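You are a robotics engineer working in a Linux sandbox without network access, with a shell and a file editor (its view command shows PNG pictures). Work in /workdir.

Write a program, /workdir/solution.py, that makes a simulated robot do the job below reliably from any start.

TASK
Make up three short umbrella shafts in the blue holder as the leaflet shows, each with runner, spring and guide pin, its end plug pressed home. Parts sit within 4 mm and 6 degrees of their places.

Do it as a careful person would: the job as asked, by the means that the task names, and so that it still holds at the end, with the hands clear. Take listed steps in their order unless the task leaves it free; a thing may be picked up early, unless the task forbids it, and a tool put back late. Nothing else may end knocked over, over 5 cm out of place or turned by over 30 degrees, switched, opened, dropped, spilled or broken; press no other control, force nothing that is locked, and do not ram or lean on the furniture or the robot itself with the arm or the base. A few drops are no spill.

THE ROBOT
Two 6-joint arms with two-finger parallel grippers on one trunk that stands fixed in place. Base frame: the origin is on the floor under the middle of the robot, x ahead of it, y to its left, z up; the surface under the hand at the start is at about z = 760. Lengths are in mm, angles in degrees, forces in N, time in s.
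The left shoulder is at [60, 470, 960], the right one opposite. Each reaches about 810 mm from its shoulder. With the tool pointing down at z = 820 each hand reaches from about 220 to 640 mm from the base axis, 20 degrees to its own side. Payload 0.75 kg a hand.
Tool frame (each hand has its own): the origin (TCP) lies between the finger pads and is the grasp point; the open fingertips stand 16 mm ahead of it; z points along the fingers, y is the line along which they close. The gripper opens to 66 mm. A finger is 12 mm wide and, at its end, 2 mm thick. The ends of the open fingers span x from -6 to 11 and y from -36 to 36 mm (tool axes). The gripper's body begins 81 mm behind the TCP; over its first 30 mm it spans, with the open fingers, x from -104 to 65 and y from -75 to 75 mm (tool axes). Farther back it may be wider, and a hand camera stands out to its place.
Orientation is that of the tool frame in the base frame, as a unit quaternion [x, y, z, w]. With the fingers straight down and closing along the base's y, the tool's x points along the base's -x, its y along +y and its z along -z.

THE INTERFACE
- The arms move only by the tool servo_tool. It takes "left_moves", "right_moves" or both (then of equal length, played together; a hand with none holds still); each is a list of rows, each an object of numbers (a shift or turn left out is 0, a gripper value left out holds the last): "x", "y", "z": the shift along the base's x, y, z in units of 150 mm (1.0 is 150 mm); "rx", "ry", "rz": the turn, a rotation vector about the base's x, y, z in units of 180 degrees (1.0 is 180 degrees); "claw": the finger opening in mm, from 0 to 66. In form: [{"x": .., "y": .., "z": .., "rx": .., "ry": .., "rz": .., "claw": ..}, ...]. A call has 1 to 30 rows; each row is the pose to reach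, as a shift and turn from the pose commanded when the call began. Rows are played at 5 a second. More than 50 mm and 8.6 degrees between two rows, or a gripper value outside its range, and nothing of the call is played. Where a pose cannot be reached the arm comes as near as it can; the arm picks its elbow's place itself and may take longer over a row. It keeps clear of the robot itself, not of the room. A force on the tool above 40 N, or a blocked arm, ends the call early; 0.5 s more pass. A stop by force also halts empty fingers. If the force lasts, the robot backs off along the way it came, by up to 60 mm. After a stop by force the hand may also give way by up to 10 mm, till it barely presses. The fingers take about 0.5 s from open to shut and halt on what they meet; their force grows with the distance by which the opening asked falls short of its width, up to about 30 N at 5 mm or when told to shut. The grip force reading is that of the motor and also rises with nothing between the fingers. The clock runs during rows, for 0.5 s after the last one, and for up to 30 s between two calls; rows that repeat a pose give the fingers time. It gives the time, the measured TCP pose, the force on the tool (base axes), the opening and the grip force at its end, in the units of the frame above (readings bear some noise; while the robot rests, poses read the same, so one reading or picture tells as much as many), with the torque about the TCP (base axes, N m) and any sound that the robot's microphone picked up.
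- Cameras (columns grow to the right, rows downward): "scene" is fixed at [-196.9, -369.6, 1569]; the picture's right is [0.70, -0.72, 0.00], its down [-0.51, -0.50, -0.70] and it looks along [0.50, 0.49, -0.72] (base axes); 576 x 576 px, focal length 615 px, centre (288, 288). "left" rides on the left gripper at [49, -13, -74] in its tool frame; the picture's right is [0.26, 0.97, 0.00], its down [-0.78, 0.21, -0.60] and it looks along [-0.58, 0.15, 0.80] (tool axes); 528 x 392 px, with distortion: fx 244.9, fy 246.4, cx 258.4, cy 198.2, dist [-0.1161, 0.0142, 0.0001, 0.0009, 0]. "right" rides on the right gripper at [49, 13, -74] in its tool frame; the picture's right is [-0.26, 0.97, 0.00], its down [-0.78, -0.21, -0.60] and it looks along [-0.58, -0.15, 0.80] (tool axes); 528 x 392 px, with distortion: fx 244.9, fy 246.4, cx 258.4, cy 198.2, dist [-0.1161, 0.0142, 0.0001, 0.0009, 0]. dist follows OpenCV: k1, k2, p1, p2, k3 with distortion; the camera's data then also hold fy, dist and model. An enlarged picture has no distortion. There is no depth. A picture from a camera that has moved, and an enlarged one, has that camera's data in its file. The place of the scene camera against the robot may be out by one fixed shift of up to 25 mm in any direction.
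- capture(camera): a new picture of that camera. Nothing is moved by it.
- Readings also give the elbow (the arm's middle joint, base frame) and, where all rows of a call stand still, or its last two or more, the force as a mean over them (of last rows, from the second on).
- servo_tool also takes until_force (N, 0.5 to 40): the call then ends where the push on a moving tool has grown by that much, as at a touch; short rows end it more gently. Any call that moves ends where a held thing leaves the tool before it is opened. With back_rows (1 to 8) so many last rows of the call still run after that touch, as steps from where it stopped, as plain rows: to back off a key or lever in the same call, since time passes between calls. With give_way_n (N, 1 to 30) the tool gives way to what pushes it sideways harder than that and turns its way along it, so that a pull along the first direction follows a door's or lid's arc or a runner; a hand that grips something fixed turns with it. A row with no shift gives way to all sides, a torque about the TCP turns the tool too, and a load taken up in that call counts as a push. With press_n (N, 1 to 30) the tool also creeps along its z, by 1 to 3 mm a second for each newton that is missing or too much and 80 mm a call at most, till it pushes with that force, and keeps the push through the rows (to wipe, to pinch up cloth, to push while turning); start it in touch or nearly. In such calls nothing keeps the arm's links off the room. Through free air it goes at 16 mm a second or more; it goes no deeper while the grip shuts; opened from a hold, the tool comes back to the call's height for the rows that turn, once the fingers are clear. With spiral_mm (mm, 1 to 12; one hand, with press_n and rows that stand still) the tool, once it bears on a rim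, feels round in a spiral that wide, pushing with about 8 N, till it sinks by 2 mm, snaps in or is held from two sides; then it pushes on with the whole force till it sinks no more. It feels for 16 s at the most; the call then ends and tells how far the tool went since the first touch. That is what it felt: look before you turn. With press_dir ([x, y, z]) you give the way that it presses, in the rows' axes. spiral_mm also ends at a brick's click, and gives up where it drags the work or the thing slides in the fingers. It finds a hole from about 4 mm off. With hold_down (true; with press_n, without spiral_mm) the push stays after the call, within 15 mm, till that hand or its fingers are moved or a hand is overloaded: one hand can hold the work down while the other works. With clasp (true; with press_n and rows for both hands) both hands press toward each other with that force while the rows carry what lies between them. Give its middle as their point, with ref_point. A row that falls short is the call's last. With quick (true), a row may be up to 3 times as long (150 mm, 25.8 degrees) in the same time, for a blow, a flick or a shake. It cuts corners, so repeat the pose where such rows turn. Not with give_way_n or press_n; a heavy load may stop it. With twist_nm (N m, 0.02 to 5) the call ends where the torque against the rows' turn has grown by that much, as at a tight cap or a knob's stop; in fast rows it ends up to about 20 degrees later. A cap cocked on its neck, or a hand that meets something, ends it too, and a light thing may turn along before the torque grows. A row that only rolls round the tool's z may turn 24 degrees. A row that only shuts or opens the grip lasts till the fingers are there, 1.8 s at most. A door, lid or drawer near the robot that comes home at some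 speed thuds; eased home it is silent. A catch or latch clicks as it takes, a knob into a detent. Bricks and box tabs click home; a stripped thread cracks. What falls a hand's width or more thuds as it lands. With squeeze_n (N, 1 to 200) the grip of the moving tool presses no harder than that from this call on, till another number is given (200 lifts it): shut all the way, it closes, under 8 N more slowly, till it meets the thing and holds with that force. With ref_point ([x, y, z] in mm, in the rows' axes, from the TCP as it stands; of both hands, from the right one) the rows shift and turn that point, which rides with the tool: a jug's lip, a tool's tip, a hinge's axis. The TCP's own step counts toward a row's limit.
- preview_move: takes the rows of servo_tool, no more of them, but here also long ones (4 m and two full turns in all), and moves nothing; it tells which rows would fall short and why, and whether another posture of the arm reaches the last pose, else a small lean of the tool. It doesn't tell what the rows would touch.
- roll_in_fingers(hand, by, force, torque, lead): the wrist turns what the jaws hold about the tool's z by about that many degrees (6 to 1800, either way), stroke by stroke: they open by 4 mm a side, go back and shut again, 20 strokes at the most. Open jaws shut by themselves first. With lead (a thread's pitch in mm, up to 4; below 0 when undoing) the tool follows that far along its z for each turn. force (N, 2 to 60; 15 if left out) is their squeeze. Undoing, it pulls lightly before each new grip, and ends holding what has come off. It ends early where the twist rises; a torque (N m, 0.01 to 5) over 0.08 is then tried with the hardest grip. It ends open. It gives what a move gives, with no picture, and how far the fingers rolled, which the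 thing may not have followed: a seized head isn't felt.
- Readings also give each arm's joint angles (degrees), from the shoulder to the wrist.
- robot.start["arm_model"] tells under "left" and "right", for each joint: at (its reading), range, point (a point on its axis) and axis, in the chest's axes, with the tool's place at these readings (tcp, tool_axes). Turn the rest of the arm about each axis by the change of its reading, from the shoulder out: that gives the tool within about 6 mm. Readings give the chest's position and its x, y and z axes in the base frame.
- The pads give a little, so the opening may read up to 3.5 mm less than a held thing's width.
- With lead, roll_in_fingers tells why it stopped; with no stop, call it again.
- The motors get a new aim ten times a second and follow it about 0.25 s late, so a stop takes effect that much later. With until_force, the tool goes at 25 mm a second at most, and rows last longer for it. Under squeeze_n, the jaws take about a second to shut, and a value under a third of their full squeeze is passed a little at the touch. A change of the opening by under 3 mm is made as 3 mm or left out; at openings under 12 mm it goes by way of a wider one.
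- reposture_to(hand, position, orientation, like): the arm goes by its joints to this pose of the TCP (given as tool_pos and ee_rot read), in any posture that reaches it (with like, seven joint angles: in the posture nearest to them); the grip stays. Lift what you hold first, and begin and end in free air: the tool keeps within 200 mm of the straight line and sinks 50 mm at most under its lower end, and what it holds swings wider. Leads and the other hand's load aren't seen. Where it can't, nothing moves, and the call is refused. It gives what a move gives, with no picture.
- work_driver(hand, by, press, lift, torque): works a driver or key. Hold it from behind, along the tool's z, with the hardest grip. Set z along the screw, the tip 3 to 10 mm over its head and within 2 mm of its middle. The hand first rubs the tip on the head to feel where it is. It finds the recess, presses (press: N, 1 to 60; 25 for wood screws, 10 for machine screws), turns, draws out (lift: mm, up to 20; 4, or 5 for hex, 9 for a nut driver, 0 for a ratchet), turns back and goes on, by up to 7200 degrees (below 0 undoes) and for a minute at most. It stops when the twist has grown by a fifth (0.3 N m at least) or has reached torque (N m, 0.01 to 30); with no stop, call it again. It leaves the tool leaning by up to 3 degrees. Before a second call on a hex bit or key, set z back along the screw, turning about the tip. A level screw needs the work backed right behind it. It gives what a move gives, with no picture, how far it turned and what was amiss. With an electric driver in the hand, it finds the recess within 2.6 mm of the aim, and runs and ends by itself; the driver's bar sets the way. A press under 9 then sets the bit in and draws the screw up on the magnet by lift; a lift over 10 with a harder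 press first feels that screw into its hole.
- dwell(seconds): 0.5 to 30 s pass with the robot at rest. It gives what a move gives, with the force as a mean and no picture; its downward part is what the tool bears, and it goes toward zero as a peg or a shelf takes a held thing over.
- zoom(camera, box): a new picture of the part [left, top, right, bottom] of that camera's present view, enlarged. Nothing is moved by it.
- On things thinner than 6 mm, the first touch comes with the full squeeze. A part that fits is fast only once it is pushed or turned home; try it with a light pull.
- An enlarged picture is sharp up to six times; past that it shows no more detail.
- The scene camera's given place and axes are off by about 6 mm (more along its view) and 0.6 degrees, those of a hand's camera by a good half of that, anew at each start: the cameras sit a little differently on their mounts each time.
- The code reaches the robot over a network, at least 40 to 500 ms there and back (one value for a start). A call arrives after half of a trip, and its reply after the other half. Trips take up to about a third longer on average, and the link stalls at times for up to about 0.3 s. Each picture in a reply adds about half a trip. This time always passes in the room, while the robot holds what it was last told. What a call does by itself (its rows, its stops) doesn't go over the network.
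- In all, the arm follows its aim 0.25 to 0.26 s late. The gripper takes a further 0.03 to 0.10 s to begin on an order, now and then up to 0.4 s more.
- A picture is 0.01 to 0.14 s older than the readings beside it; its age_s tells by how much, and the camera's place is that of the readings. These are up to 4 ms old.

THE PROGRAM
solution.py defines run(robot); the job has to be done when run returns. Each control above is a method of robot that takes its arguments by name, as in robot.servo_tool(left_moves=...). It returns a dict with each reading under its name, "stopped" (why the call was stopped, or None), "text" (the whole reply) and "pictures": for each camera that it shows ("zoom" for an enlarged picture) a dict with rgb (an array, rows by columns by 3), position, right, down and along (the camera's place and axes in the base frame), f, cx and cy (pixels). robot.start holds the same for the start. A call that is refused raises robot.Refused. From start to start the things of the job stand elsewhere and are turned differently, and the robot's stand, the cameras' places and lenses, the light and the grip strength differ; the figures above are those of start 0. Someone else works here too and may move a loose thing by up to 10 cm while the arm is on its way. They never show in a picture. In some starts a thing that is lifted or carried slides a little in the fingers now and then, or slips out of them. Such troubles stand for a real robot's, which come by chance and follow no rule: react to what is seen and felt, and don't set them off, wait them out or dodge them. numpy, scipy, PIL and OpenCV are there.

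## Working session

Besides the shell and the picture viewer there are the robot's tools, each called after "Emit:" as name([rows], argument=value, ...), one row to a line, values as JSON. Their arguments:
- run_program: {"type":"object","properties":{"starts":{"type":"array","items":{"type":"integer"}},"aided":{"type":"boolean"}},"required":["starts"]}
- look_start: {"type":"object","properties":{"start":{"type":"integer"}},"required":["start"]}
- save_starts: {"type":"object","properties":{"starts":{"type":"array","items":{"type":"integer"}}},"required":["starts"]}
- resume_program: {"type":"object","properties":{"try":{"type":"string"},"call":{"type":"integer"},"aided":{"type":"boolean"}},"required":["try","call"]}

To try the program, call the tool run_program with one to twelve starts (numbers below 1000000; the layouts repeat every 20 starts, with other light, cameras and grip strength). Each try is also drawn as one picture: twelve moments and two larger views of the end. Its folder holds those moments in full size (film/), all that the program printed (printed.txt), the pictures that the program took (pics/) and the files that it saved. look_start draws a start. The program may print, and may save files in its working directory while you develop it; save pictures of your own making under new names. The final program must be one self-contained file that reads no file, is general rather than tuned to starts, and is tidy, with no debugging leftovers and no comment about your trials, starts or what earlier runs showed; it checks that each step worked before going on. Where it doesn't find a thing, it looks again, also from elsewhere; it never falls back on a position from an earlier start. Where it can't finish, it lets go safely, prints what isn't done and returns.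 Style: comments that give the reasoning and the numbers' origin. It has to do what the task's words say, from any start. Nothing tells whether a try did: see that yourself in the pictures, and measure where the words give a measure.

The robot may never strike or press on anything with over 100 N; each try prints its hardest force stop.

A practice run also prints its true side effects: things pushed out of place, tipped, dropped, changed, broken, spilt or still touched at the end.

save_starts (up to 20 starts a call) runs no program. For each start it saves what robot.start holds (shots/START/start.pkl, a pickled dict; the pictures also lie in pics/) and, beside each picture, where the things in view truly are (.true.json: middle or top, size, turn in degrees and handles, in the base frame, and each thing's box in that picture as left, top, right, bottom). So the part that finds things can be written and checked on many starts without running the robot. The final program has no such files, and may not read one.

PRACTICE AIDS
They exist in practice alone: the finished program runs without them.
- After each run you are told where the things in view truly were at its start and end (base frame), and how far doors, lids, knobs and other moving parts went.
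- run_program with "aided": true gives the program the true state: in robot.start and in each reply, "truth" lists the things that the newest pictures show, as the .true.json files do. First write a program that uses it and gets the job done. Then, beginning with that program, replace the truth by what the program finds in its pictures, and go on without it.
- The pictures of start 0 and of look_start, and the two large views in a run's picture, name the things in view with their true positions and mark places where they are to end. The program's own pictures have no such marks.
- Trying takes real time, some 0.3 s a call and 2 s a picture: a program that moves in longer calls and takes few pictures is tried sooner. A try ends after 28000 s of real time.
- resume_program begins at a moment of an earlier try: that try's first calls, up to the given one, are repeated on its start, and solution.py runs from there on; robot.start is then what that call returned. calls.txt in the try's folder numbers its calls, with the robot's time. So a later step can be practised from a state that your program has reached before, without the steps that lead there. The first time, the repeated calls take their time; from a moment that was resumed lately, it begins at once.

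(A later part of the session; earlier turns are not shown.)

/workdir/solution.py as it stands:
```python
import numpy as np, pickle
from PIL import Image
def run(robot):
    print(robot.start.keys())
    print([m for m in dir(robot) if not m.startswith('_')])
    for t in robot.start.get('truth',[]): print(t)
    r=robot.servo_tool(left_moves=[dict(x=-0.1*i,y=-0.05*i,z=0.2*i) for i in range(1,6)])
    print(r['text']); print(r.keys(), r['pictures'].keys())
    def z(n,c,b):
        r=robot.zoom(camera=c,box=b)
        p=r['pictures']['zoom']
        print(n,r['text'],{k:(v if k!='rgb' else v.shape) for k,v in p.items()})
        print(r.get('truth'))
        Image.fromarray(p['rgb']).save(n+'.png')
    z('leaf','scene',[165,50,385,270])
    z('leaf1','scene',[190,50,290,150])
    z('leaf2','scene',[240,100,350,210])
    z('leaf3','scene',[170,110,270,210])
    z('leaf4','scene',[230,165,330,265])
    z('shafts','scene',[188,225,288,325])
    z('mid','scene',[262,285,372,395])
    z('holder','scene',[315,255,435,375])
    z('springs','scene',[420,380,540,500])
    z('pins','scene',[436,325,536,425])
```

Emit:
run_program(starts=[0], aided=true)

```text
start 0: the program ran to its end; ended at 12 s after 11 calls; force stops 0; side effects: none; picture: runs/002_start0/film.png
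truly, at the start (base frame, mm): short shaft middle [266.0, 257.0, 780.0], turned -4.0 degrees; wide runner middle [348.0, 98.0, 776.0], turned 176.0 degrees; short spring middle [283.0, -237.0, 780.0], turned 5.0 degrees; white guide pin middle [411.0, -139.0, 790.0], turned -84.0 degrees; short shaft middle [303.0, 254.0, 780.0], turned -4.0 degrees; wide runner middle [349.0, 17.0, 776.0], turned 81.0 degrees; short spring middle [320.0, -233.0, 780.0], turned 5.0 degrees; white guide pin middle [416.0, -183.0, 790.0], turned -84.0 degrees; short shaft middle [340.0, 252.0, 780.0], turned -4.0 degrees; wide runner middle [334.0, -77.0, 776.0], turned -177.0 degrees; short spring middle [357.0, -230.0, 780.0], turned 5.0 degrees; white guide pin middle [420.0, -228.0, 790.0], turned -84.0 degrees; grey end plug middle [264.0, 119.0, 769.0], turned 133.0 degrees; grey end plug middle [308.0, 3.0, 769.0], turned -171.0 degrees; grey end plug middle [282.0, -138.0, 769.0], turned -179.0 degrees; wooden plug block middle [272.0, 30.0, 768.0], turned -90.0 degrees
truly, at the end (base frame, mm): short shaft middle [266.0, 257.0, 780.0], turned -4.0 degrees; wide runner middle [348.0, 98.0, 776.0], turned 176.0 degrees; short spring middle [283.0, -237.0, 780.0], turned 5.0 degrees; white guide pin middle [411.0, -139.0, 790.0], turned -84.0 degrees; short shaft middle [303.0, 254.0, 780.0], turned -4.0 degrees; wide runner middle [349.0, 17.0, 776.0], turned 81.0 degrees; short spring middle [320.0, -233.0, 780.0], turned 5.0 degrees; white guide pin middle [416.0, -183.0, 790.0], turned -84.0 degrees; short shaft middle [340.0, 252.0, 780.0], turned -4.0 degrees; wide runner middle [334.0, -77.0, 776.0], turned -177.0 degrees; short spring middle [357.0, -230.0, 780.0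], turned 5.0 degrees; white guide pin middle [420.0, -228.0, 790.0], turned -84.0 degrees; grey end plug middle [264.0, 119.0, 769.0], turned 133.0 degrees; grey end plug middle [308.0, 3.0, 769.0], turned -171.0 degrees; grey end plug middle [282.0, -138.0, 769.0], turned -179.0 degrees; wooden spring rest middle [320.0, -233.0, 771.0], turned -85.0 degrees
'right': array([ 0.6988, -0.7153,  0.    ]), 'down': array([-0.5136, -0.5018, -0.696 ]), 'along': array([ 0.4978,  0.4864, -0.7181]), 'f': 3540.7, 'cx': -852.5, 'cy': -213.1, 'age_s': 0.066, 'rgb': (576, 576, 3)}
[{'name': 'short shaft', 'centre': [266.0, 257.0, 780.0], 'size': [21.0, 21.0, 150.0], 'yaw': -4.0, 'tilt': 90, 'foot_top_z': [767.0, 794.0]}, {'name': 'wide runner', 'centre': [348.0, 98.0, 776.0], 'size': [28.0, 28.0, 32.0], 'yaw': 176.0, 'tilt': 0, 'foot_top_z': [760.0, 792.0]}, {'name': 'short spring', 'centre': [283.0, -237.0, 780.0], 'size': [9.0, 9.0, 128.0], 'yaw': 5.0, 'tilt': 90, 'foot_top_z': [774.0, 786.0]}, {'name': 'white guide pin', 'centre': [411.0, -139.0, 790.0], 'size': [9.0, 9.0, 52.0], 'yaw': -84.0, 'tilt': 2, 'foot_top_z': [764.0, 816.0]}, {'name': 'short shaft', 'centre': [303.0, 254.0, 780.0], 'size': [21.0, 21.0, 150.0], 'yaw': -4.0, 'tilt': 90, 'foot_top_z': [767.0, 794.0]}, {'name': 'wide runner', 'centre': [349.0, 17.0, 776.0], 'size': [28.0, 28.0, 32.0], 'yaw': 81.0, 'tilt': 0, 'foot_top_z': [760.0, 792.0]}, {'name': 'short spring', 'centre': [320.0, -233.0, 780.0], 'size': [9.0, 9.0, 128.0], 'yaw': 5.0, 'tilt': 90, 'foot_top_z': [774.0, 786.0]}, {'name': 'white guide pin', 'centre': [416.0, -183.0, 790.0], 'size': [9.0, 9.0, 52.0], 'yaw': -84.0, 'tilt': 2, 'foot_top_z': [764.0, 816.0]}, {'name': 'short shaft', 'centre': [340.0, 252.0, 780.0], 'size': [21.0, 21.0, 150.0], 'yaw':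 -4.0, 'tilt': 90, 'foot_top_z': [767.0, 794.0]}, {'name': 'wide runner', 'centre': [334.0, -77.0, 776.0], 'size': [28.0, 28.0, 32.0], 'yaw': -177.0, 'tilt': 0, 'foot_top_z': [760.0, 792.0]}, {'name': 'short spring', 'centre': [357.0, -230.0, 780.0], 'size': [9.0, 9.0, 128.0], 'yaw': 5.0, 'tilt': 90, 'foot_top_z': [774.0, 786.0]}, {'name': 'white guide pin', 'centre': [420.0, -228.0, 790.0], 'size': [9.0, 9.0, 52.0], 'yaw': -84.0, 'tilt': 2, 'foot_top_z': [764.0, 816.0]}, {'name': 'grey end plug', 'centre': [264.0, 119.0, 769.0], 'size': [18.0, 18.0, 22.0], 'yaw': 133.0, 'tilt': 90, 'foot_top_z': [760.0, 778.0]}, {'name': 'grey end plug', 'centre': [308.0, 3.0, 769.0], 'size': [18.0, 18.0, 22.0], 'yaw': -171.0, 'tilt': 90, 'foot_top_z': [760.0, 778.0]}, {'name': 'grey end plug', 'centre': [282.0, -138.0, 769.0], 'size': [18.0, 18.0, 22.0], 'yaw': -179.0, 'tilt': 90, 'foot_top_z': [760.0, 778.0]}, {'name': 'wooden spring rest', 'centre': [320.0, -233.0, 771.0], 'size': [114.0, 104.0, 22.0], 'yaw': -85.0, 'tilt': 0, 'foot_top_z': [760.0, 782.0]}]
```

```bash
cd /workdir; ls -R runs; grep -v "^\[{" runs/002_start0/printed.txt | cut -c1-600 | head -70; cat runs/002_start0/calls.txt; cat > mont.py <<'E'
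import sys
from PIL import Image
out=sys.argv[1]; n=int(sys.argv[2]); ims=[Image.open(f).convert('RGB') for f in sys.argv[3:]]
w=max(i.width for i in ims); h=max(i.height for i in ims)
M=Image.new('RGB',(w*n,h*((len(ims)+n-1)//n)))
for k,i in enumerate(ims): M.paste(i,(w*(k%n),h*(k//n)))
M.save(out)
E
cd runs/002_start0; python3 ../../mont.py /tmp/a.png 2 leaf1.png leaf2.png leaf3.png leaf4.png; python3 ../../mont.py /tmp/b.png 3 shafts.png mid.png holder.png springs.png pins.png leaf.png
```

```text
runs:
002_start0

runs/002_start0:
calls.txt
film
film.png
holder.png
leaf.png
leaf1.png
leaf2.png
leaf3.png
leaf4.png
mid.png
pics
pins.png
printed.txt
shafts.png
solution.py
springs.png

runs/002_start0/film:
00_0s.png
01_0s.png
02_6s.png
03_6s.png
04_6s.png
05_6s.png
06_11s.png
07_11s.png
08_11s.png
09_11s.png
10_12s.png
11_12s.png

runs/002_start0/pics:
000_left.json
000_left.png
000_right.json
000_right.png
000_scene.json
000_scene.png
002_zoom.json
002_zoom.png
003_zoom.json
003_zoom.png
004_zoom.json
004_zoom.png
005_zoom.json
005_zoom.png
007_zoom.json
007_zoom.png
008_zoom.json
008_zoom.png
009_zoom.json
009_zoom.png
010_zoom.json
010_zoom.png
011_zoom.json
011_zoom.png
013_zoom.json
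013_zoom.png
dict_keys(['stopped', 'text', 't', 'left_tool_pos', 'left_ee_rot', 'left_force', 'left_torque', 'left_opening', 'left_finger_force', 'left_joint angles', 'left_elbow', 'right_tool_pos', 'right_ee_rot', 'right_force', 'right_torque', 'right_opening', 'right_finger_force', 'right_joint angles', 'right_elbow', 'chest position', 'chest axes', 'truth', 'pictures', 'arm_model'])
['Refused', 'start']
{'name': 'short shaft', 'centre': [266.0, 257.0, 780.0], 'size': [21.0, 21.0, 150.0], 'yaw': -4.0, 'tilt': 90, 'foot_top_z': [767.0, 794.0]}
{'name': 'wide runner', 'centre': [348.0, 98.0, 776.0], 'size': [28.0, 28.0, 32.0], 'yaw': 176.0, 'tilt': 0, 'foot_top_z': [760.0, 792.0]}
{'name': 'short spring', 'centre': [283.0, -237.0, 780.0], 'size': [9.0, 9.0, 128.0], 'yaw': 5.0, 'tilt': 90, 'foot_top_z': [774.0, 786.0]}
{'name': 'white guide pin', 'centre': [411.0, -139.0, 790.0], 'size': [9.0, 9.0, 52.0], 'yaw': -84.0, 'tilt': 2, 'foot_top_z': [764.0, 816.0]}
{'name': 'short shaft', 'centre': [303.0, 254.0, 780.0], 'size': [21.0, 21.0, 150.0], 'yaw': -4.0, 'tilt': 90, 'foot_top_z': [767.0, 794.0]}
{'name': 'wide runner', 'centre': [349.0, 17.0, 776.0], 'size': [28.0, 28.0, 32.0], 'yaw': 81.0, 'tilt': 0, 'foot_top_z': [760.0, 792.0]}
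{'name': 'short spring', 'centre': [320.0, -233.0, 780.0], 'size': [9.0, 9.0, 128.0], 'yaw': 5.0, 'tilt': 90, 'foot_top_z': [774.0, 786.0]}
{'name': 'white guide pin', 'centre': [416.0, -183.0, 790.0], 'size': [9.0, 9.0, 52.0], 'yaw': -84.0, 'tilt': 2, 'foot_top_z': [764.0, 816.0]}
{'name': 'short shaft', 'centre': [340.0, 252.0, 780.0], 'size': [21.0, 21.0, 150.0], 'yaw': -4.0, 'tilt': 90, 'foot_top_z': [767.0, 794.0]}
{'name': 'wide runner', 'centre': [334.0, -77.0, 776.0], 'size': [28.0, 28.0, 32.0], 'yaw': -177.0, 'tilt': 0, 'foot_top_z': [760.0, 792.0]}
{'name': 'short spring', 'centre': [357.0, -230.0, 780.0], 'size': [9.0, 9.0, 128.0], 'yaw': 5.0, 'tilt': 90, 'foot_top_z': [774.0, 786.0]}
{'name': 'white guide pin', 'centre': [420.0, -228.0, 790.0], 'size': [9.0, 9.0, 52.0], 'yaw': -84.0, 'tilt': 2, 'foot_top_z': [764.0, 816.0]}
{'name': 'grey end plug', 'centre': [264.0, 119.0, 769.0], 'size': [18.0, 18.0, 22.0], 'yaw': 133.0, 'tilt': 90, 'foot_top_z': [760.0, 778.0]}
{'name': 'grey end plug', 'centre': [308.0, 3.0, 769.0], 'size': [18.0, 18.0, 22.0], 'yaw': -171.0, 'tilt': 90, 'foot_top_z': [760.0, 778.0]}
{'name': 'grey end plug', 'centre': [282.0, -138.0, 769.0], 'size': [18.0, 18.0, 22.0], 'yaw': -179.0, 'tilt': 90, 'foot_top_z': [760.0, 778.0]}
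{'name': 'wooden plug block', 'centre': [272.0, 30.0, 768.0], 'size': [130.0, 34.0, 16.0], 'yaw': -90.0, 'tilt': 0, 'foot_top_z': [760.0, 776.0]}
t: 1.9
left_tool_pos: [267.6, 91.5, 1174.1]
left_ee_rot: [0.003, 1.0, 0.003, -0.003]
left_force: [-6.2, 9.7, -9.0]
left_torque: [-0.17, -0.18, 0.02]
left_opening: 66.0
left_finger_force: 0.1
left_joint angles: [61.2, 26.6, 0.0, 28.4, 0.2, 125.5, 60.9]
left_elbow: [150.0, 306.0, 1201.9]
left hand out of reach, approached as far as the arm can: row 5 (row 5: joint 5 at its end (1 is at the shoulder); short by 28.0 mm and 0.0 degrees)
right_tool_pos: [315.0, -159.8, 1065.0]
right_ee_rot: [-0.002, 1.0, -0.007, -0.005]
right_force: [-0.4, -0.9, -0.1]
right_torque: [0.12, -0.04, 0.0]
right_opening: 66.0
right_finger_force: 0.0
right_joint angles: [50.6, 9.0, 0.0, 77.6, -0.1, 94.4, 50.3]
right_elbow: [126.9, -387.9, 1247.2]
left joints allow a turn about the tool's z of: [230.0, -110.0]
chest position: [-0.1, -0.1, 960.1]
chest axes: [[1.0, 0.0, 0.0], [0.0, 1.0, 0.0], [0.0, 0.0, 1.0]]
dict_keys(['stopped', 'text', 't', 'left_tool_pos', 'left_ee_rot', 'left_force', 'left_torque', 'left_opening', 'left_finger_force', 'left_joint angles', 'left_elbow', 'left hand out of reach, approached as far as the arm can', 'right_tool_pos', 'right_ee_rot', 'right_force', 'right_torque', 'right_opening', 'right_finger_force', 'right_joint angles', 'right_elbow', "left joints allow a turn about the tool's z of", 'chest position', 'chest axes', 'truth', 'pictures']) dict_keys([])
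leaf 2.62 times; it has an f, cx and cy of its own {'position': array([-196.9, -369.6, 1569. ]), 'right': array([ 0.6988, -0.7153,  0.    ]), 'down': array([-0.5136, -0.5018, -0.696 ]), 'along': array([ 0.4978,  0.4864, -0.7181]), 'f': 1609.4, 'cx': 322.0, 'cy': 623.1, 'age_s': 0.082, 'rgb': (576, 576, 3)}
leaf1 5.76 times; it has an f, cx and cy of its own {'position': array([-196.9, -369.6, 1569. ]), 'right': array([ 0.6988, -0.7153,  0.    ]), 'down': array([-0.5136, -0.5018, -0.696 ]), 'along': array([ 0.4978,  0.4864, -0.7181]), 'f': 3540.7, 'cx': 564.5, 'cy': 1370.9, 'age_s': 0.071, 'rgb': (576, 576, 3)}
leaf2 5.24 times; it has an f, cx and cy of its own {'position': array([-196.9, -369.6, 1569. ]), 'right': array([ 0.6988, -0.7153,  0.    ]), 'down': array([-0.5136, -0.5018, -0.696 ]), 'along': array([ 0.4978,  0.4864, -0.7181]), 'f': 3218.8, 'cx': 251.3, 'cy': 984.4, 'age_s': 0.09, 'rgb': (576, 576, 3)}
leaf3 5.76 times; it has an f, cx and cy of its own {'position': array([-196.9, -369.6, 1569. ]), 'right': array([ 0.6988, -0.7153,  0.    ]), 'down': array([-0.5136, -0.5018, -0.696 ]), 'along': array([ 0.4978,  0.4864, -0.7181]), 'f': 3540.7, 'cx': 679.7, 'cy': 1025.3, 'age_s': 0.073, 'rgb': (576, 576, 3)}
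leaf4 5.76 times; it has an f, cx and cy of its own {'position': array([-196.9, -369.6, 1569. ]), 'right': array([ 0.6988, -0.7153,  0.    ]), 'down': array([-0.5136, -0.5018, -0.696 ]), 'along': array([ 0.4978,  0.4864, -0.7181]), 'f': 3540.7, 'cx': 334.1, 'cy': 708.5, 'age_s': 0.059, 'rgb': (576, 576, 3)}
shafts 5.76 times; it has an f, cx and cy of its own {'position': array([-196.9, -369.6, 1569. ]), 'right': array([ 0.6988, -0.7153,  0.    ]), 'down': array([-0.5136, -0.5018, -0.696 ]), 'along': array([ 0.4978,  0.4864, -0.7181]), 'f': 3540.7, 'cx': 576.0, 'cy': 362.9, 'age_s': 0.088, 'rgb': (576, 576, 3)}
mid 5.24 times; it has an f, cx and cy of its own {'position': array([-196.9, -369.6, 1569. ]), 'right': array([ 0.6988, -0.7153,  0.    ]), 'down': array([-0.5136, -0.5018, -0.696 ]), 'along': array([ 0.4978,  0.4864, -0.7181]), 'f': 3218.8, 'cx': 136.1, 'cy': 15.7, 'age_s': 0.111, 'rgb': (576, 576, 3)}
holder 4.80 times; it has an f, cx and cy of its own {'position': array([-196.9, -369.6, 1569. ]), 'right': array([ 0.6988, -0.7153,  0.    ]), 'down': array([-0.5136, -0.5018, -0.696 ]), 'along': array([ 0.4978,  0.4864, -0.7181]), 'f': 2950.6, 'cx': -129.6, 'cy': 158.4, 'age_s': 0.09, 'rgb': (576, 576, 3)}
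springs 4.80 times; it has an f, cx and cy of its own {'position': array([-196.9, -369.6, 1569. ]), 'right': array([ 0.6988, -0.7153,  0.    ]), 'down': array([-0.5136, -0.5018, -0.696 ]), 'along': array([ 0.4978,  0.4864, -0.7181]), 'f': 2950.6, 'cx': -633.6, 'cy': -441.6, 'age_s': 0.073, 'rgb': (576, 576, 3)}
pins 5.76 times; it has an f, cx and cy of its own {'position': array([-196.9, -369.6, 1569. ]), 'right': array([ 0.6988, -0.7153,  0.    ]), 'down': array([-0.5136, -0.5018, -0.696 ]), 'along': array([ 0.4978,  0.4864, -0.7181]), 'f': 3540.7, 'cx': -852.5, 'cy': -213.1, 'age_s': 0.066, 'rgb': (576, 576, 3)}
1 1.9 s servo_tool
2 2.5 s zoom
3 3.7 s zoom
4 4.6 s zoom
5 5.6 s zoom
6 6.6 s zoom
7 7.6 s zoom
8 8.6 s zoom
9 9.7 s zoom
10 10.7 s zoom
11 11.7 s zoom
```

View /tmp/a.png

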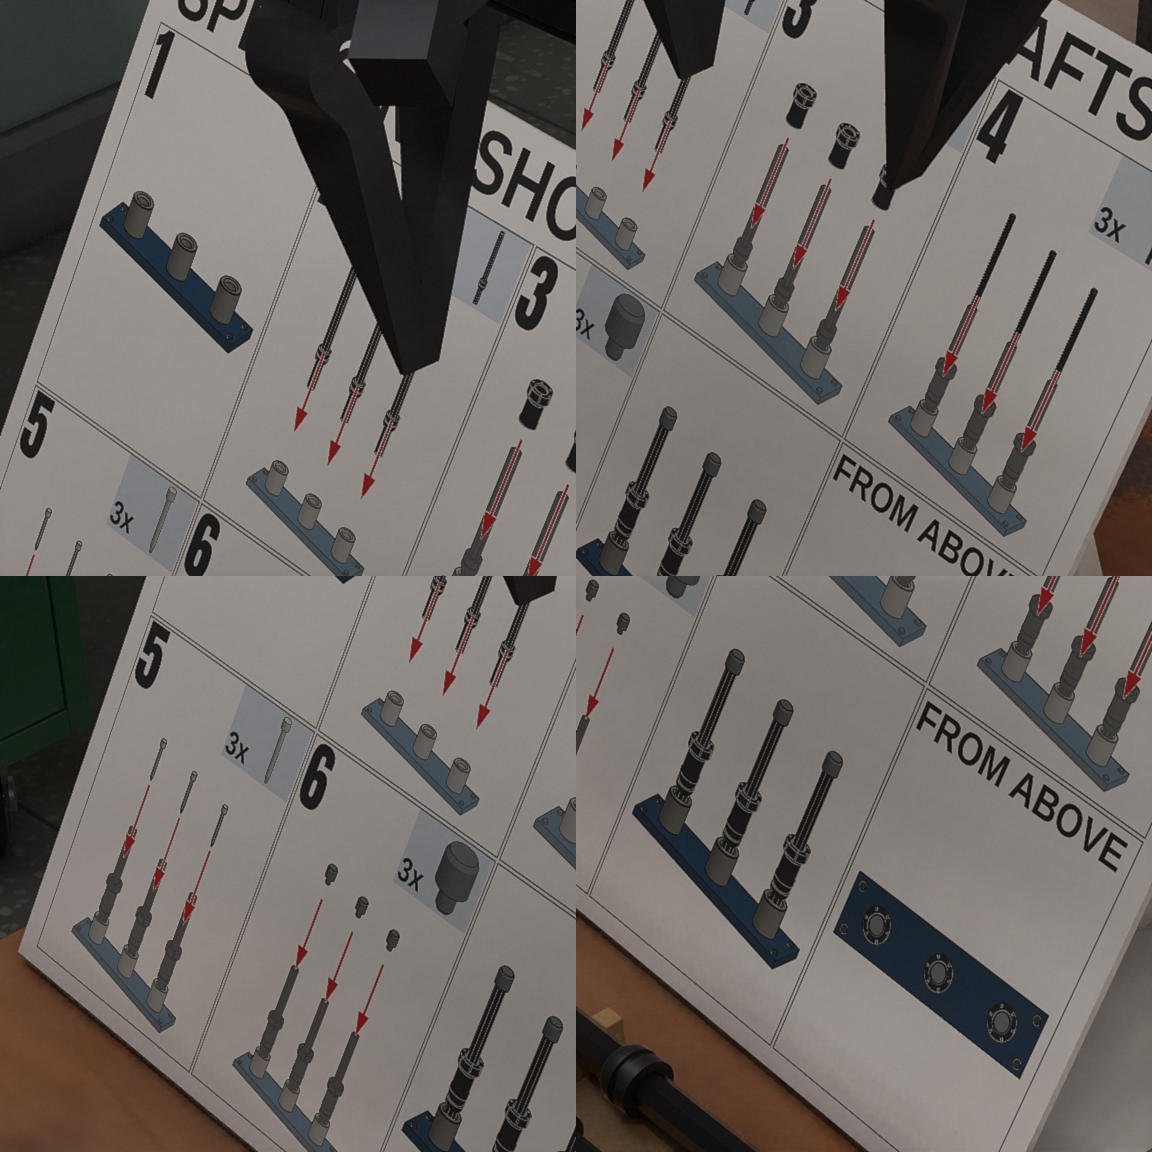

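View /tmp/b.png

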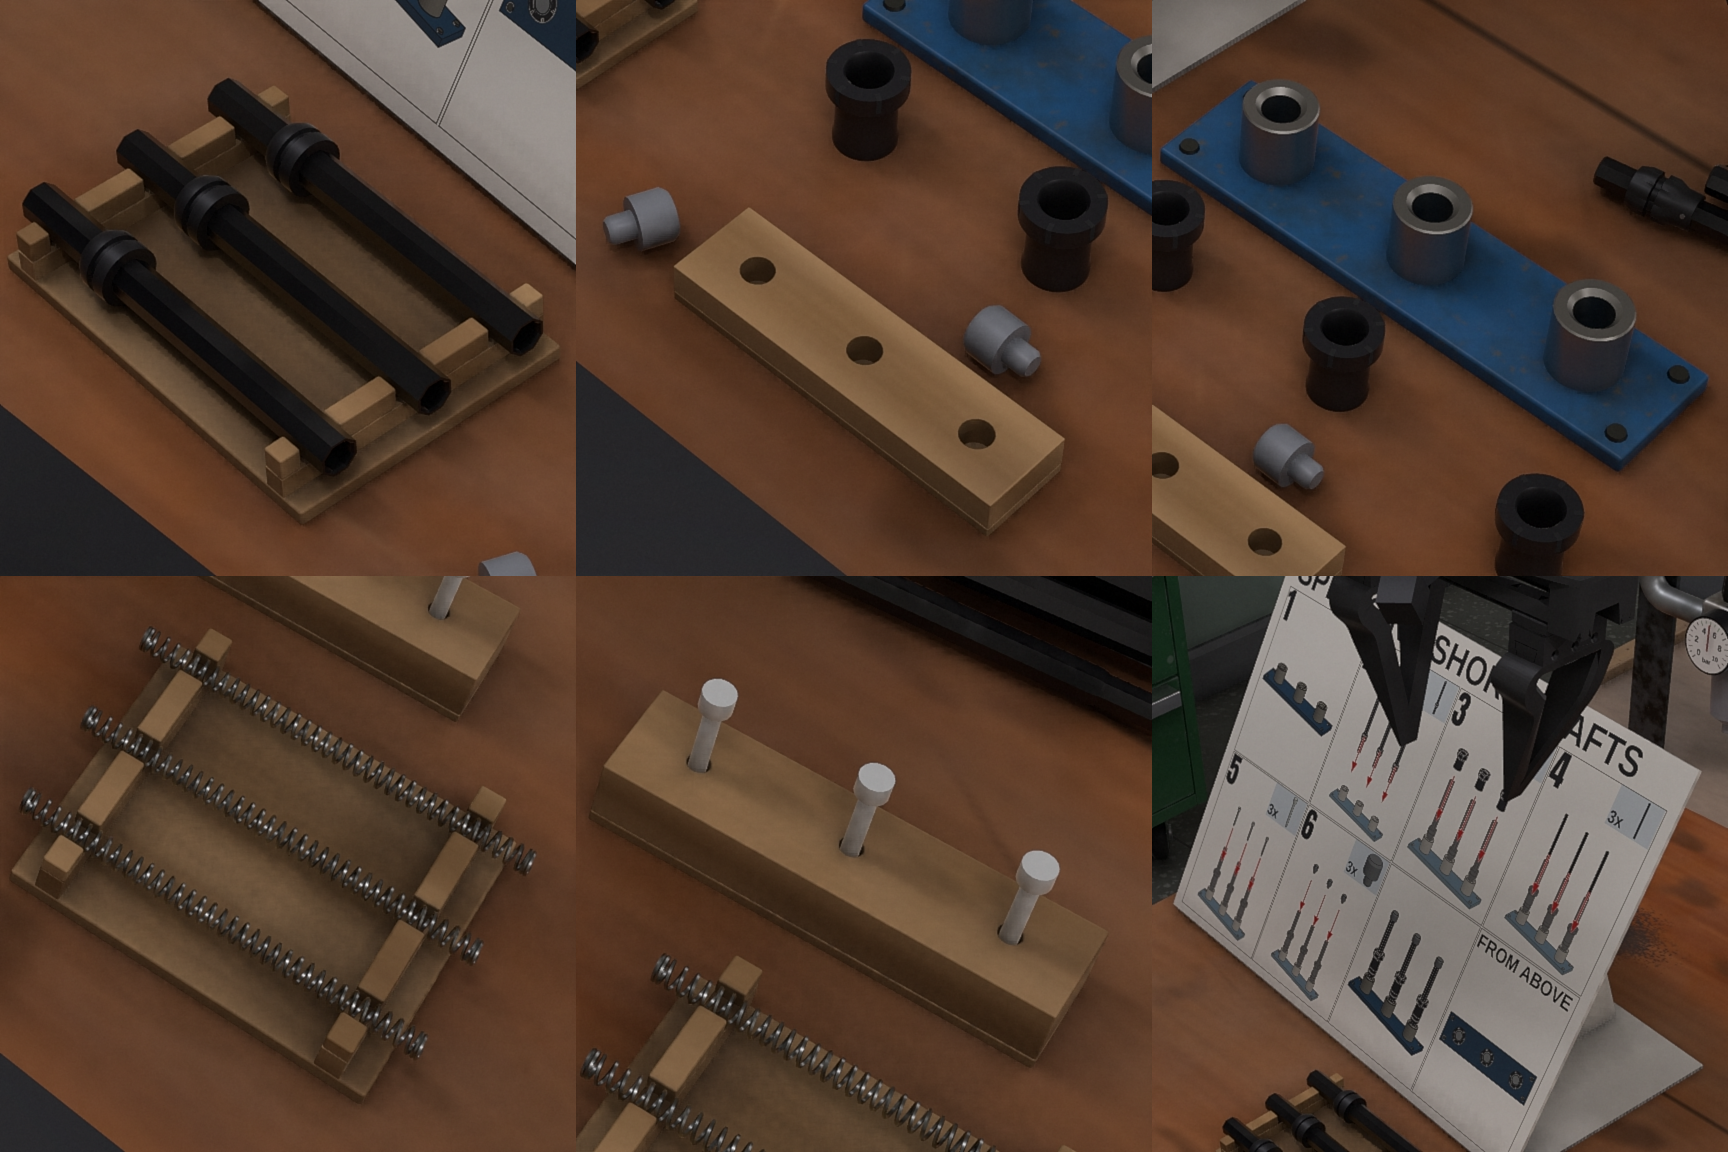

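```bash
mkdir -p /workdir/dev && cd /workdir/dev; cat > base0.py <<'E'
import numpy as np, pickle, time
import cv2
from scipy.spatial.transform import Rotation as Rot
def unit(v):
    v=np.asarray(v,float); return v/np.linalg.norm(v)
def rv(v): return Rot.from_rotvec(v).as_matrix()
def lg(R): return Rot.from_matrix(R).as_rotvec()
def Rz(a): c,s=np.cos(a),np.sin(a); return np.array([[c,-s,0],[s,c,0],[0,0,1.]])
def Ry(a): c,s=np.cos(a),np.sin(a); return np.array([[c,0,s],[0,1.,0],[-s,0,c]])
def pose(R,p):
    T=np.eye(4); T[:3,:3]=R; T[:3,3]=p; return T
SH={'left':np.array([60,470,960.]),'right':np.array([60,-470,960.])}
UP,FO,HA,OFF=305.85,300.,199.7,np.radians(11.227)
LIM=np.radians([[-175,175],[-104,70],[2,178],[-175,175],[-105,126],[-175,175]])
def fk(h,q):
    A=Rz(q[0]); e=SH[h]+A@Ry(q[1]+OFF)[:,2]*UP
    B=A@Ry(q[1]+q[2]); w=e+B[:,2]*FO
    R=B@Rz(q[3])@Ry(q[4])@Rz(q[5])
    return pose(R,w+R[:,2]*HA)
def ik(h,T,near=None):
    w=T[:3,3]-T[:3,2]*HA-SH[h]; d=np.linalg.norm(w)
    if d>UP+FO-2: return None
    yaw=np.arctan2(w[1],w[0]); a=np.arctan2(np.hypot(w[0],w[1]),w[2])
    b=np.arccos((UP**2+d*d-FO**2)/(2*UP*d)); c=np.arccos((FO**2+d*d-UP**2)/(2*FO*d))
    sh=a-b-OFF; el=a+c-sh
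    M=(Rz(yaw)@Ry(sh+el)).T@T[:3,:3]
    out=[]
    for s in (1,-1):
        q=np.array([yaw,sh,el,np.arctan2(s*M[1,2],s*M[0,2]),s*np.arccos(np.clip(M[2,2],-1,1)),np.arctan2(s*M[2,1],-s*M[2,0])])
        if np.all(q>LIM[:,0]) and np.all(q<LIM[:,1]): out.append(q)
    if not out: return None
    if near is None: return min(out,key=lambda q:abs(q[3]))
    return min(out,key=lambda q:np.abs(q-near).sum())
def jac(h,q):
    T=fk(h,q); J=np.zeros((6,6))
    for i in range(6):
        d=np.zeros(6); d[i]=1e-5; U=fk(h,q+d)
        J[:3,i]=(U[:3,3]-T[:3,3])/1e-5; J[3:,i]=lg(U[:3,:3]@T[:3,:3].T)/1e-5
    return J
def rq(r,h):
    a=np.radians(r[h+'_joint angles']); s=-1 if h=='left' else 1
    return np.array([s*a[0],a[1],a[3],s*a[4],a[5],s*a[6]])
def rT(r,h): return pose(Rot.from_quat(r[h+'_ee_rot']).as_matrix(),r[h+'_tool_pos'])
def camT(p): return pose(Rot.from_matrix(np.array([p['right'],p['down'],p['along']]).T).as_matrix(),p['position'])
def toolR(heading,down,spin):
    return Rz(np.radians(heading))@Ry(np.radians(90+down))@Rz(np.radians(spin))
class Bot:
    def __init__(s,robot):
        s.robot=robot; s.r=robot.start; s.log=[]
        s.cmd={h:rT(s.r,h) for h in SH}; s.q={h:ik(h,s.cmd[h],rq(s.r,h)) for h in SH}
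        s.mount={h:np.linalg.inv(rT(s.r,h))@camT(s.r['pictures'][h]) for h in SH if h in s.r['pictures']}
        s.log.append(dict(kind='start',r=s.r))
    def rows(s,h,Ts,claw=None,tag='',**kw):
        for k in range(0,len(Ts),30):
            C=s.cmd[h]; rows=[]
            for T in Ts[k:k+30]:
                d=(T[:3,3]-C[:3,3])/150; w=lg(T[:3,:3]@C[:3,:3].T)/np.pi
                row=dict(zip(('x','y','z','rx','ry','rz'),map(float,[*d,*w])))
                if claw is not None: row['claw']=claw
                rows.append(row)
            s.r=s.robot.servo_tool(**{h+'_moves':rows},**kw); s.cmd[h]=T; s.q[h]=ik(h,T,rq(s.r,h))
            s.log.append(dict(kind='move',h=h,r=s.r,cmd=T,q=s.q[h],tag=tag))
            if s.r['stopped'] or 'reach' in s.r['text']: print('STOP',tag,s.r['text'])
    def goq(s,h,q,claw=None,tag='',hold=1):
        q0=s.q[h]
        for n in range(1,200):
            Ts=[s.cmd[h]]+[fk(h,q0+(q-q0)*(.5-.5*np.cos(np.pi*k/n))) for k in range(1,n+1)]
            if all(np.linalg.norm(A[:3,3]-B[:3,3])<45 and np.linalg.norm(lg(A[:3,:3]@B[:3,:3].T))<np.radians(8) for A,B in zip(Ts,Ts[1:])): break
        s.rows(h,Ts[1:]+Ts[-1:]*hold,claw,tag)
    def go(s,h,T,claw=None,tag=''):
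        q=ik(h,T,s.q[h])
        if q is None: print('no ik',tag); return False
        s.goq(h,q,claw,tag); return True
    def line(s,h,T,step=20,claw=None,tag='',hold=1,**kw):
        C=s.cmd[h]; d=T[:3,3]-C[:3,3]; w=lg(T[:3,:3]@C[:3,:3].T)
        n=int(max(np.linalg.norm(d)/step,np.degrees(np.linalg.norm(w))/6))+1
        Ts=[pose(rv(w*k/n)@C[:3,:3],C[:3,3]+d*k/n) for k in range(1,n+1)]
        s.rows(h,Ts+Ts[-1:]*hold,claw,tag,**kw)
    def pic(s,c,box=None,tag=''):
        r=s.robot.capture(camera=c) if box is None else s.robot.zoom(camera=c,box=[float(b) for b in box])
        p=r['pictures'][c if box is None else 'zoom']
        s.log.append(dict(kind='pic',c=c,p=p,r=s.r,tag=tag,truth=r.get('truth'),text=r['text']))
        return p
    def zoom_at(s,c,P,z,tag=''):
        p=s.log[0]['r']['pictures'][c]
        T=camT(p) if c=='scene' else rT(s.r,c)@s.mount[c]
        v=T[:3,:3].T@(np.array(P)-T[:3,3]); v=v[:2]/v[2]
        if c!='scene': r2=v@v; v=v*(1+p['dist'][0]*r2+p['dist'][1]*r2*r2)
        H,W=p['rgb'].shape[:2]; w,hh=W/z,H/z
        u=np.clip(v[0]*p['f']+p['cx']-w/2,0,W-w); t=np.clip(v[1]*p['f']+p['cy']-hh/2,0,H-hh)
        return s.pic(c,[u,t,u+w,t+hh],tag)
    def save(s): pickle.dump(s.log,open('log.pkl','wb'))
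E
cat > e1.py <<'E'
def run(robot):
    b=Bot(robot); t0=time.time()
    try:
        h='right'
        b.go(h,pose(toolR(50,90,0),[400,-20,960]))
        q0=b.q[h].copy()
        seq=list(np.arange(1,11)*.2)+list(2-np.arange(1,21)*.2)+list(-2+np.arange(1,11)*.2)
        for a in seq:
            b.rows(h,[fk(h,q0+np.radians(a)*np.array([1,1,-1,2,2,2]))],tag='step')
        print('time steps',time.time()-t0); t0=time.time()
        h='left'
        b.go(h,pose(toolR(-50,30,0),[330,120,1000]))
        q0=b.q[h].copy(); print(np.degrees(q0))
        b.go(h,pose(toolR(-80,30,0),[300,120,1000]))
        q0=b.q[h].copy(); print(np.degrees(q0))
        for a in seq:
            b.rows(h,[fk(h,q0+np.radians(a)*np.array([1,1,-1,2,2,2]))],tag='step')
        print('time steps',time.time()-t0); t0=time.time()
        for w in (66,28,14,8,0):
            b.rows('right',[b.cmd['right']]*2,claw=w); b.pic('right',tag=f'claw{w}')
        b.pic('left'); b.zoom_at('scene',[400,-20,1040],3);b.zoom_at('scene',[300,170,1020],3)
        b.pic('right',[0,0,528,392]);b.pic('right',[100,0,200,100]);b.pic('right',[100,0,150,200])
        print('time pics',time.time()-t0); t0=time.time()
        print(b.log[-1]['text'], b.log[-6]['text'])
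    finally: b.save()
E
cat base0.py e1.py > ../solution.py
```

```text
(no output)
```

Emit:
run_program(starts=[0])

```text
start 0: the program ran to its end; ended at 134 s after 99 calls; force stops 0; side effects: none; picture: runs/003_start0/film.png
truly, at the start (base frame, mm): short shaft middle [266.0, 257.0, 780.0], turned -4.0 degrees; wide runner middle [348.0, 98.0, 776.0], turned 176.0 degrees; short spring middle [283.0, -237.0, 780.0], turned 5.0 degrees; white guide pin middle [411.0, -139.0, 790.0], turned -84.0 degrees; short shaft middle [303.0, 254.0, 780.0], turned -4.0 degrees; wide runner middle [349.0, 17.0, 776.0], turned 81.0 degrees; short spring middle [320.0, -233.0, 780.0], turned 5.0 degrees; white guide pin middle [416.0, -183.0, 790.0], turned -84.0 degrees; short shaft middle [340.0, 252.0, 780.0], turned -4.0 degrees; wide runner middle [334.0, -77.0, 776.0], turned -177.0 degrees; short spring middle [357.0, -230.0, 780.0], turned 5.0 degrees; white guide pin middle [420.0, -228.0, 790.0], turned -84.0 degrees; grey end plug middle [264.0, 119.0, 769.0], turned 133.0 degrees; grey end plug middle [308.0, 3.0, 769.0], turned -171.0 degrees; grey end plug middle [282.0, -138.0, 769.0], turned -179.0 degrees; wooden plug block middle [272.0, 30.0, 768.0], turned -90.0 degrees
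truly, at the end (base frame, mm): short shaft middle [266.0, 257.0, 780.0], turned -4.0 degrees; wide runner middle [348.0, 98.0, 776.0], turned 176.0 degrees; short spring middle [283.0, -237.0, 780.0], turned 5.0 degrees; white guide pin middle [411.0, -139.0, 790.0], turned -84.0 degrees; short shaft middle [303.0, 254.0, 780.0], turned -4.0 degrees; wide runner middle [349.0, 17.0, 776.0], turned 81.0 degrees; short spring middle [320.0, -233.0, 780.0], turned 5.0 degrees; white guide pin middle [416.0, -183.0, 790.0], turned -84.0 degrees; short shaft middle [340.0, 252.0, 780.0], turned -4.0 degrees; wide runner middle [334.0, -77.0, 776.0], turned -177.0 degrees; short spring middle [357.0, -230.0, 780.0], turned 5.0 degrees; white guide pin middle [420.0, -228.0, 790.0], turned -84.0 degrees; grey end plug middle [264.0, 119.0, 769.0], turned 133.0 degrees; grey end plug middle [308.0, 3.0, 769.0], turned -171.0 degrees; grey end plug middle [282.0, -138.0, 769.0], turned -179.0 degrees; wooden plug block middle [272.0, 30.0, 768.0], turned -90.0 degrees
time steps 22.863895177841187
[-53.86264011  -7.65540053 131.11529754 -44.54902739  -4.77032621
  42.5161189 ]
[-40.55552922  -6.39752879 129.74490865 -84.80354206  33.53750386
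 106.13322037]
time steps 23.790074348449707
time pics 10.679200410842896
1.70 times; it has an f, cx and cy of its own taken
```

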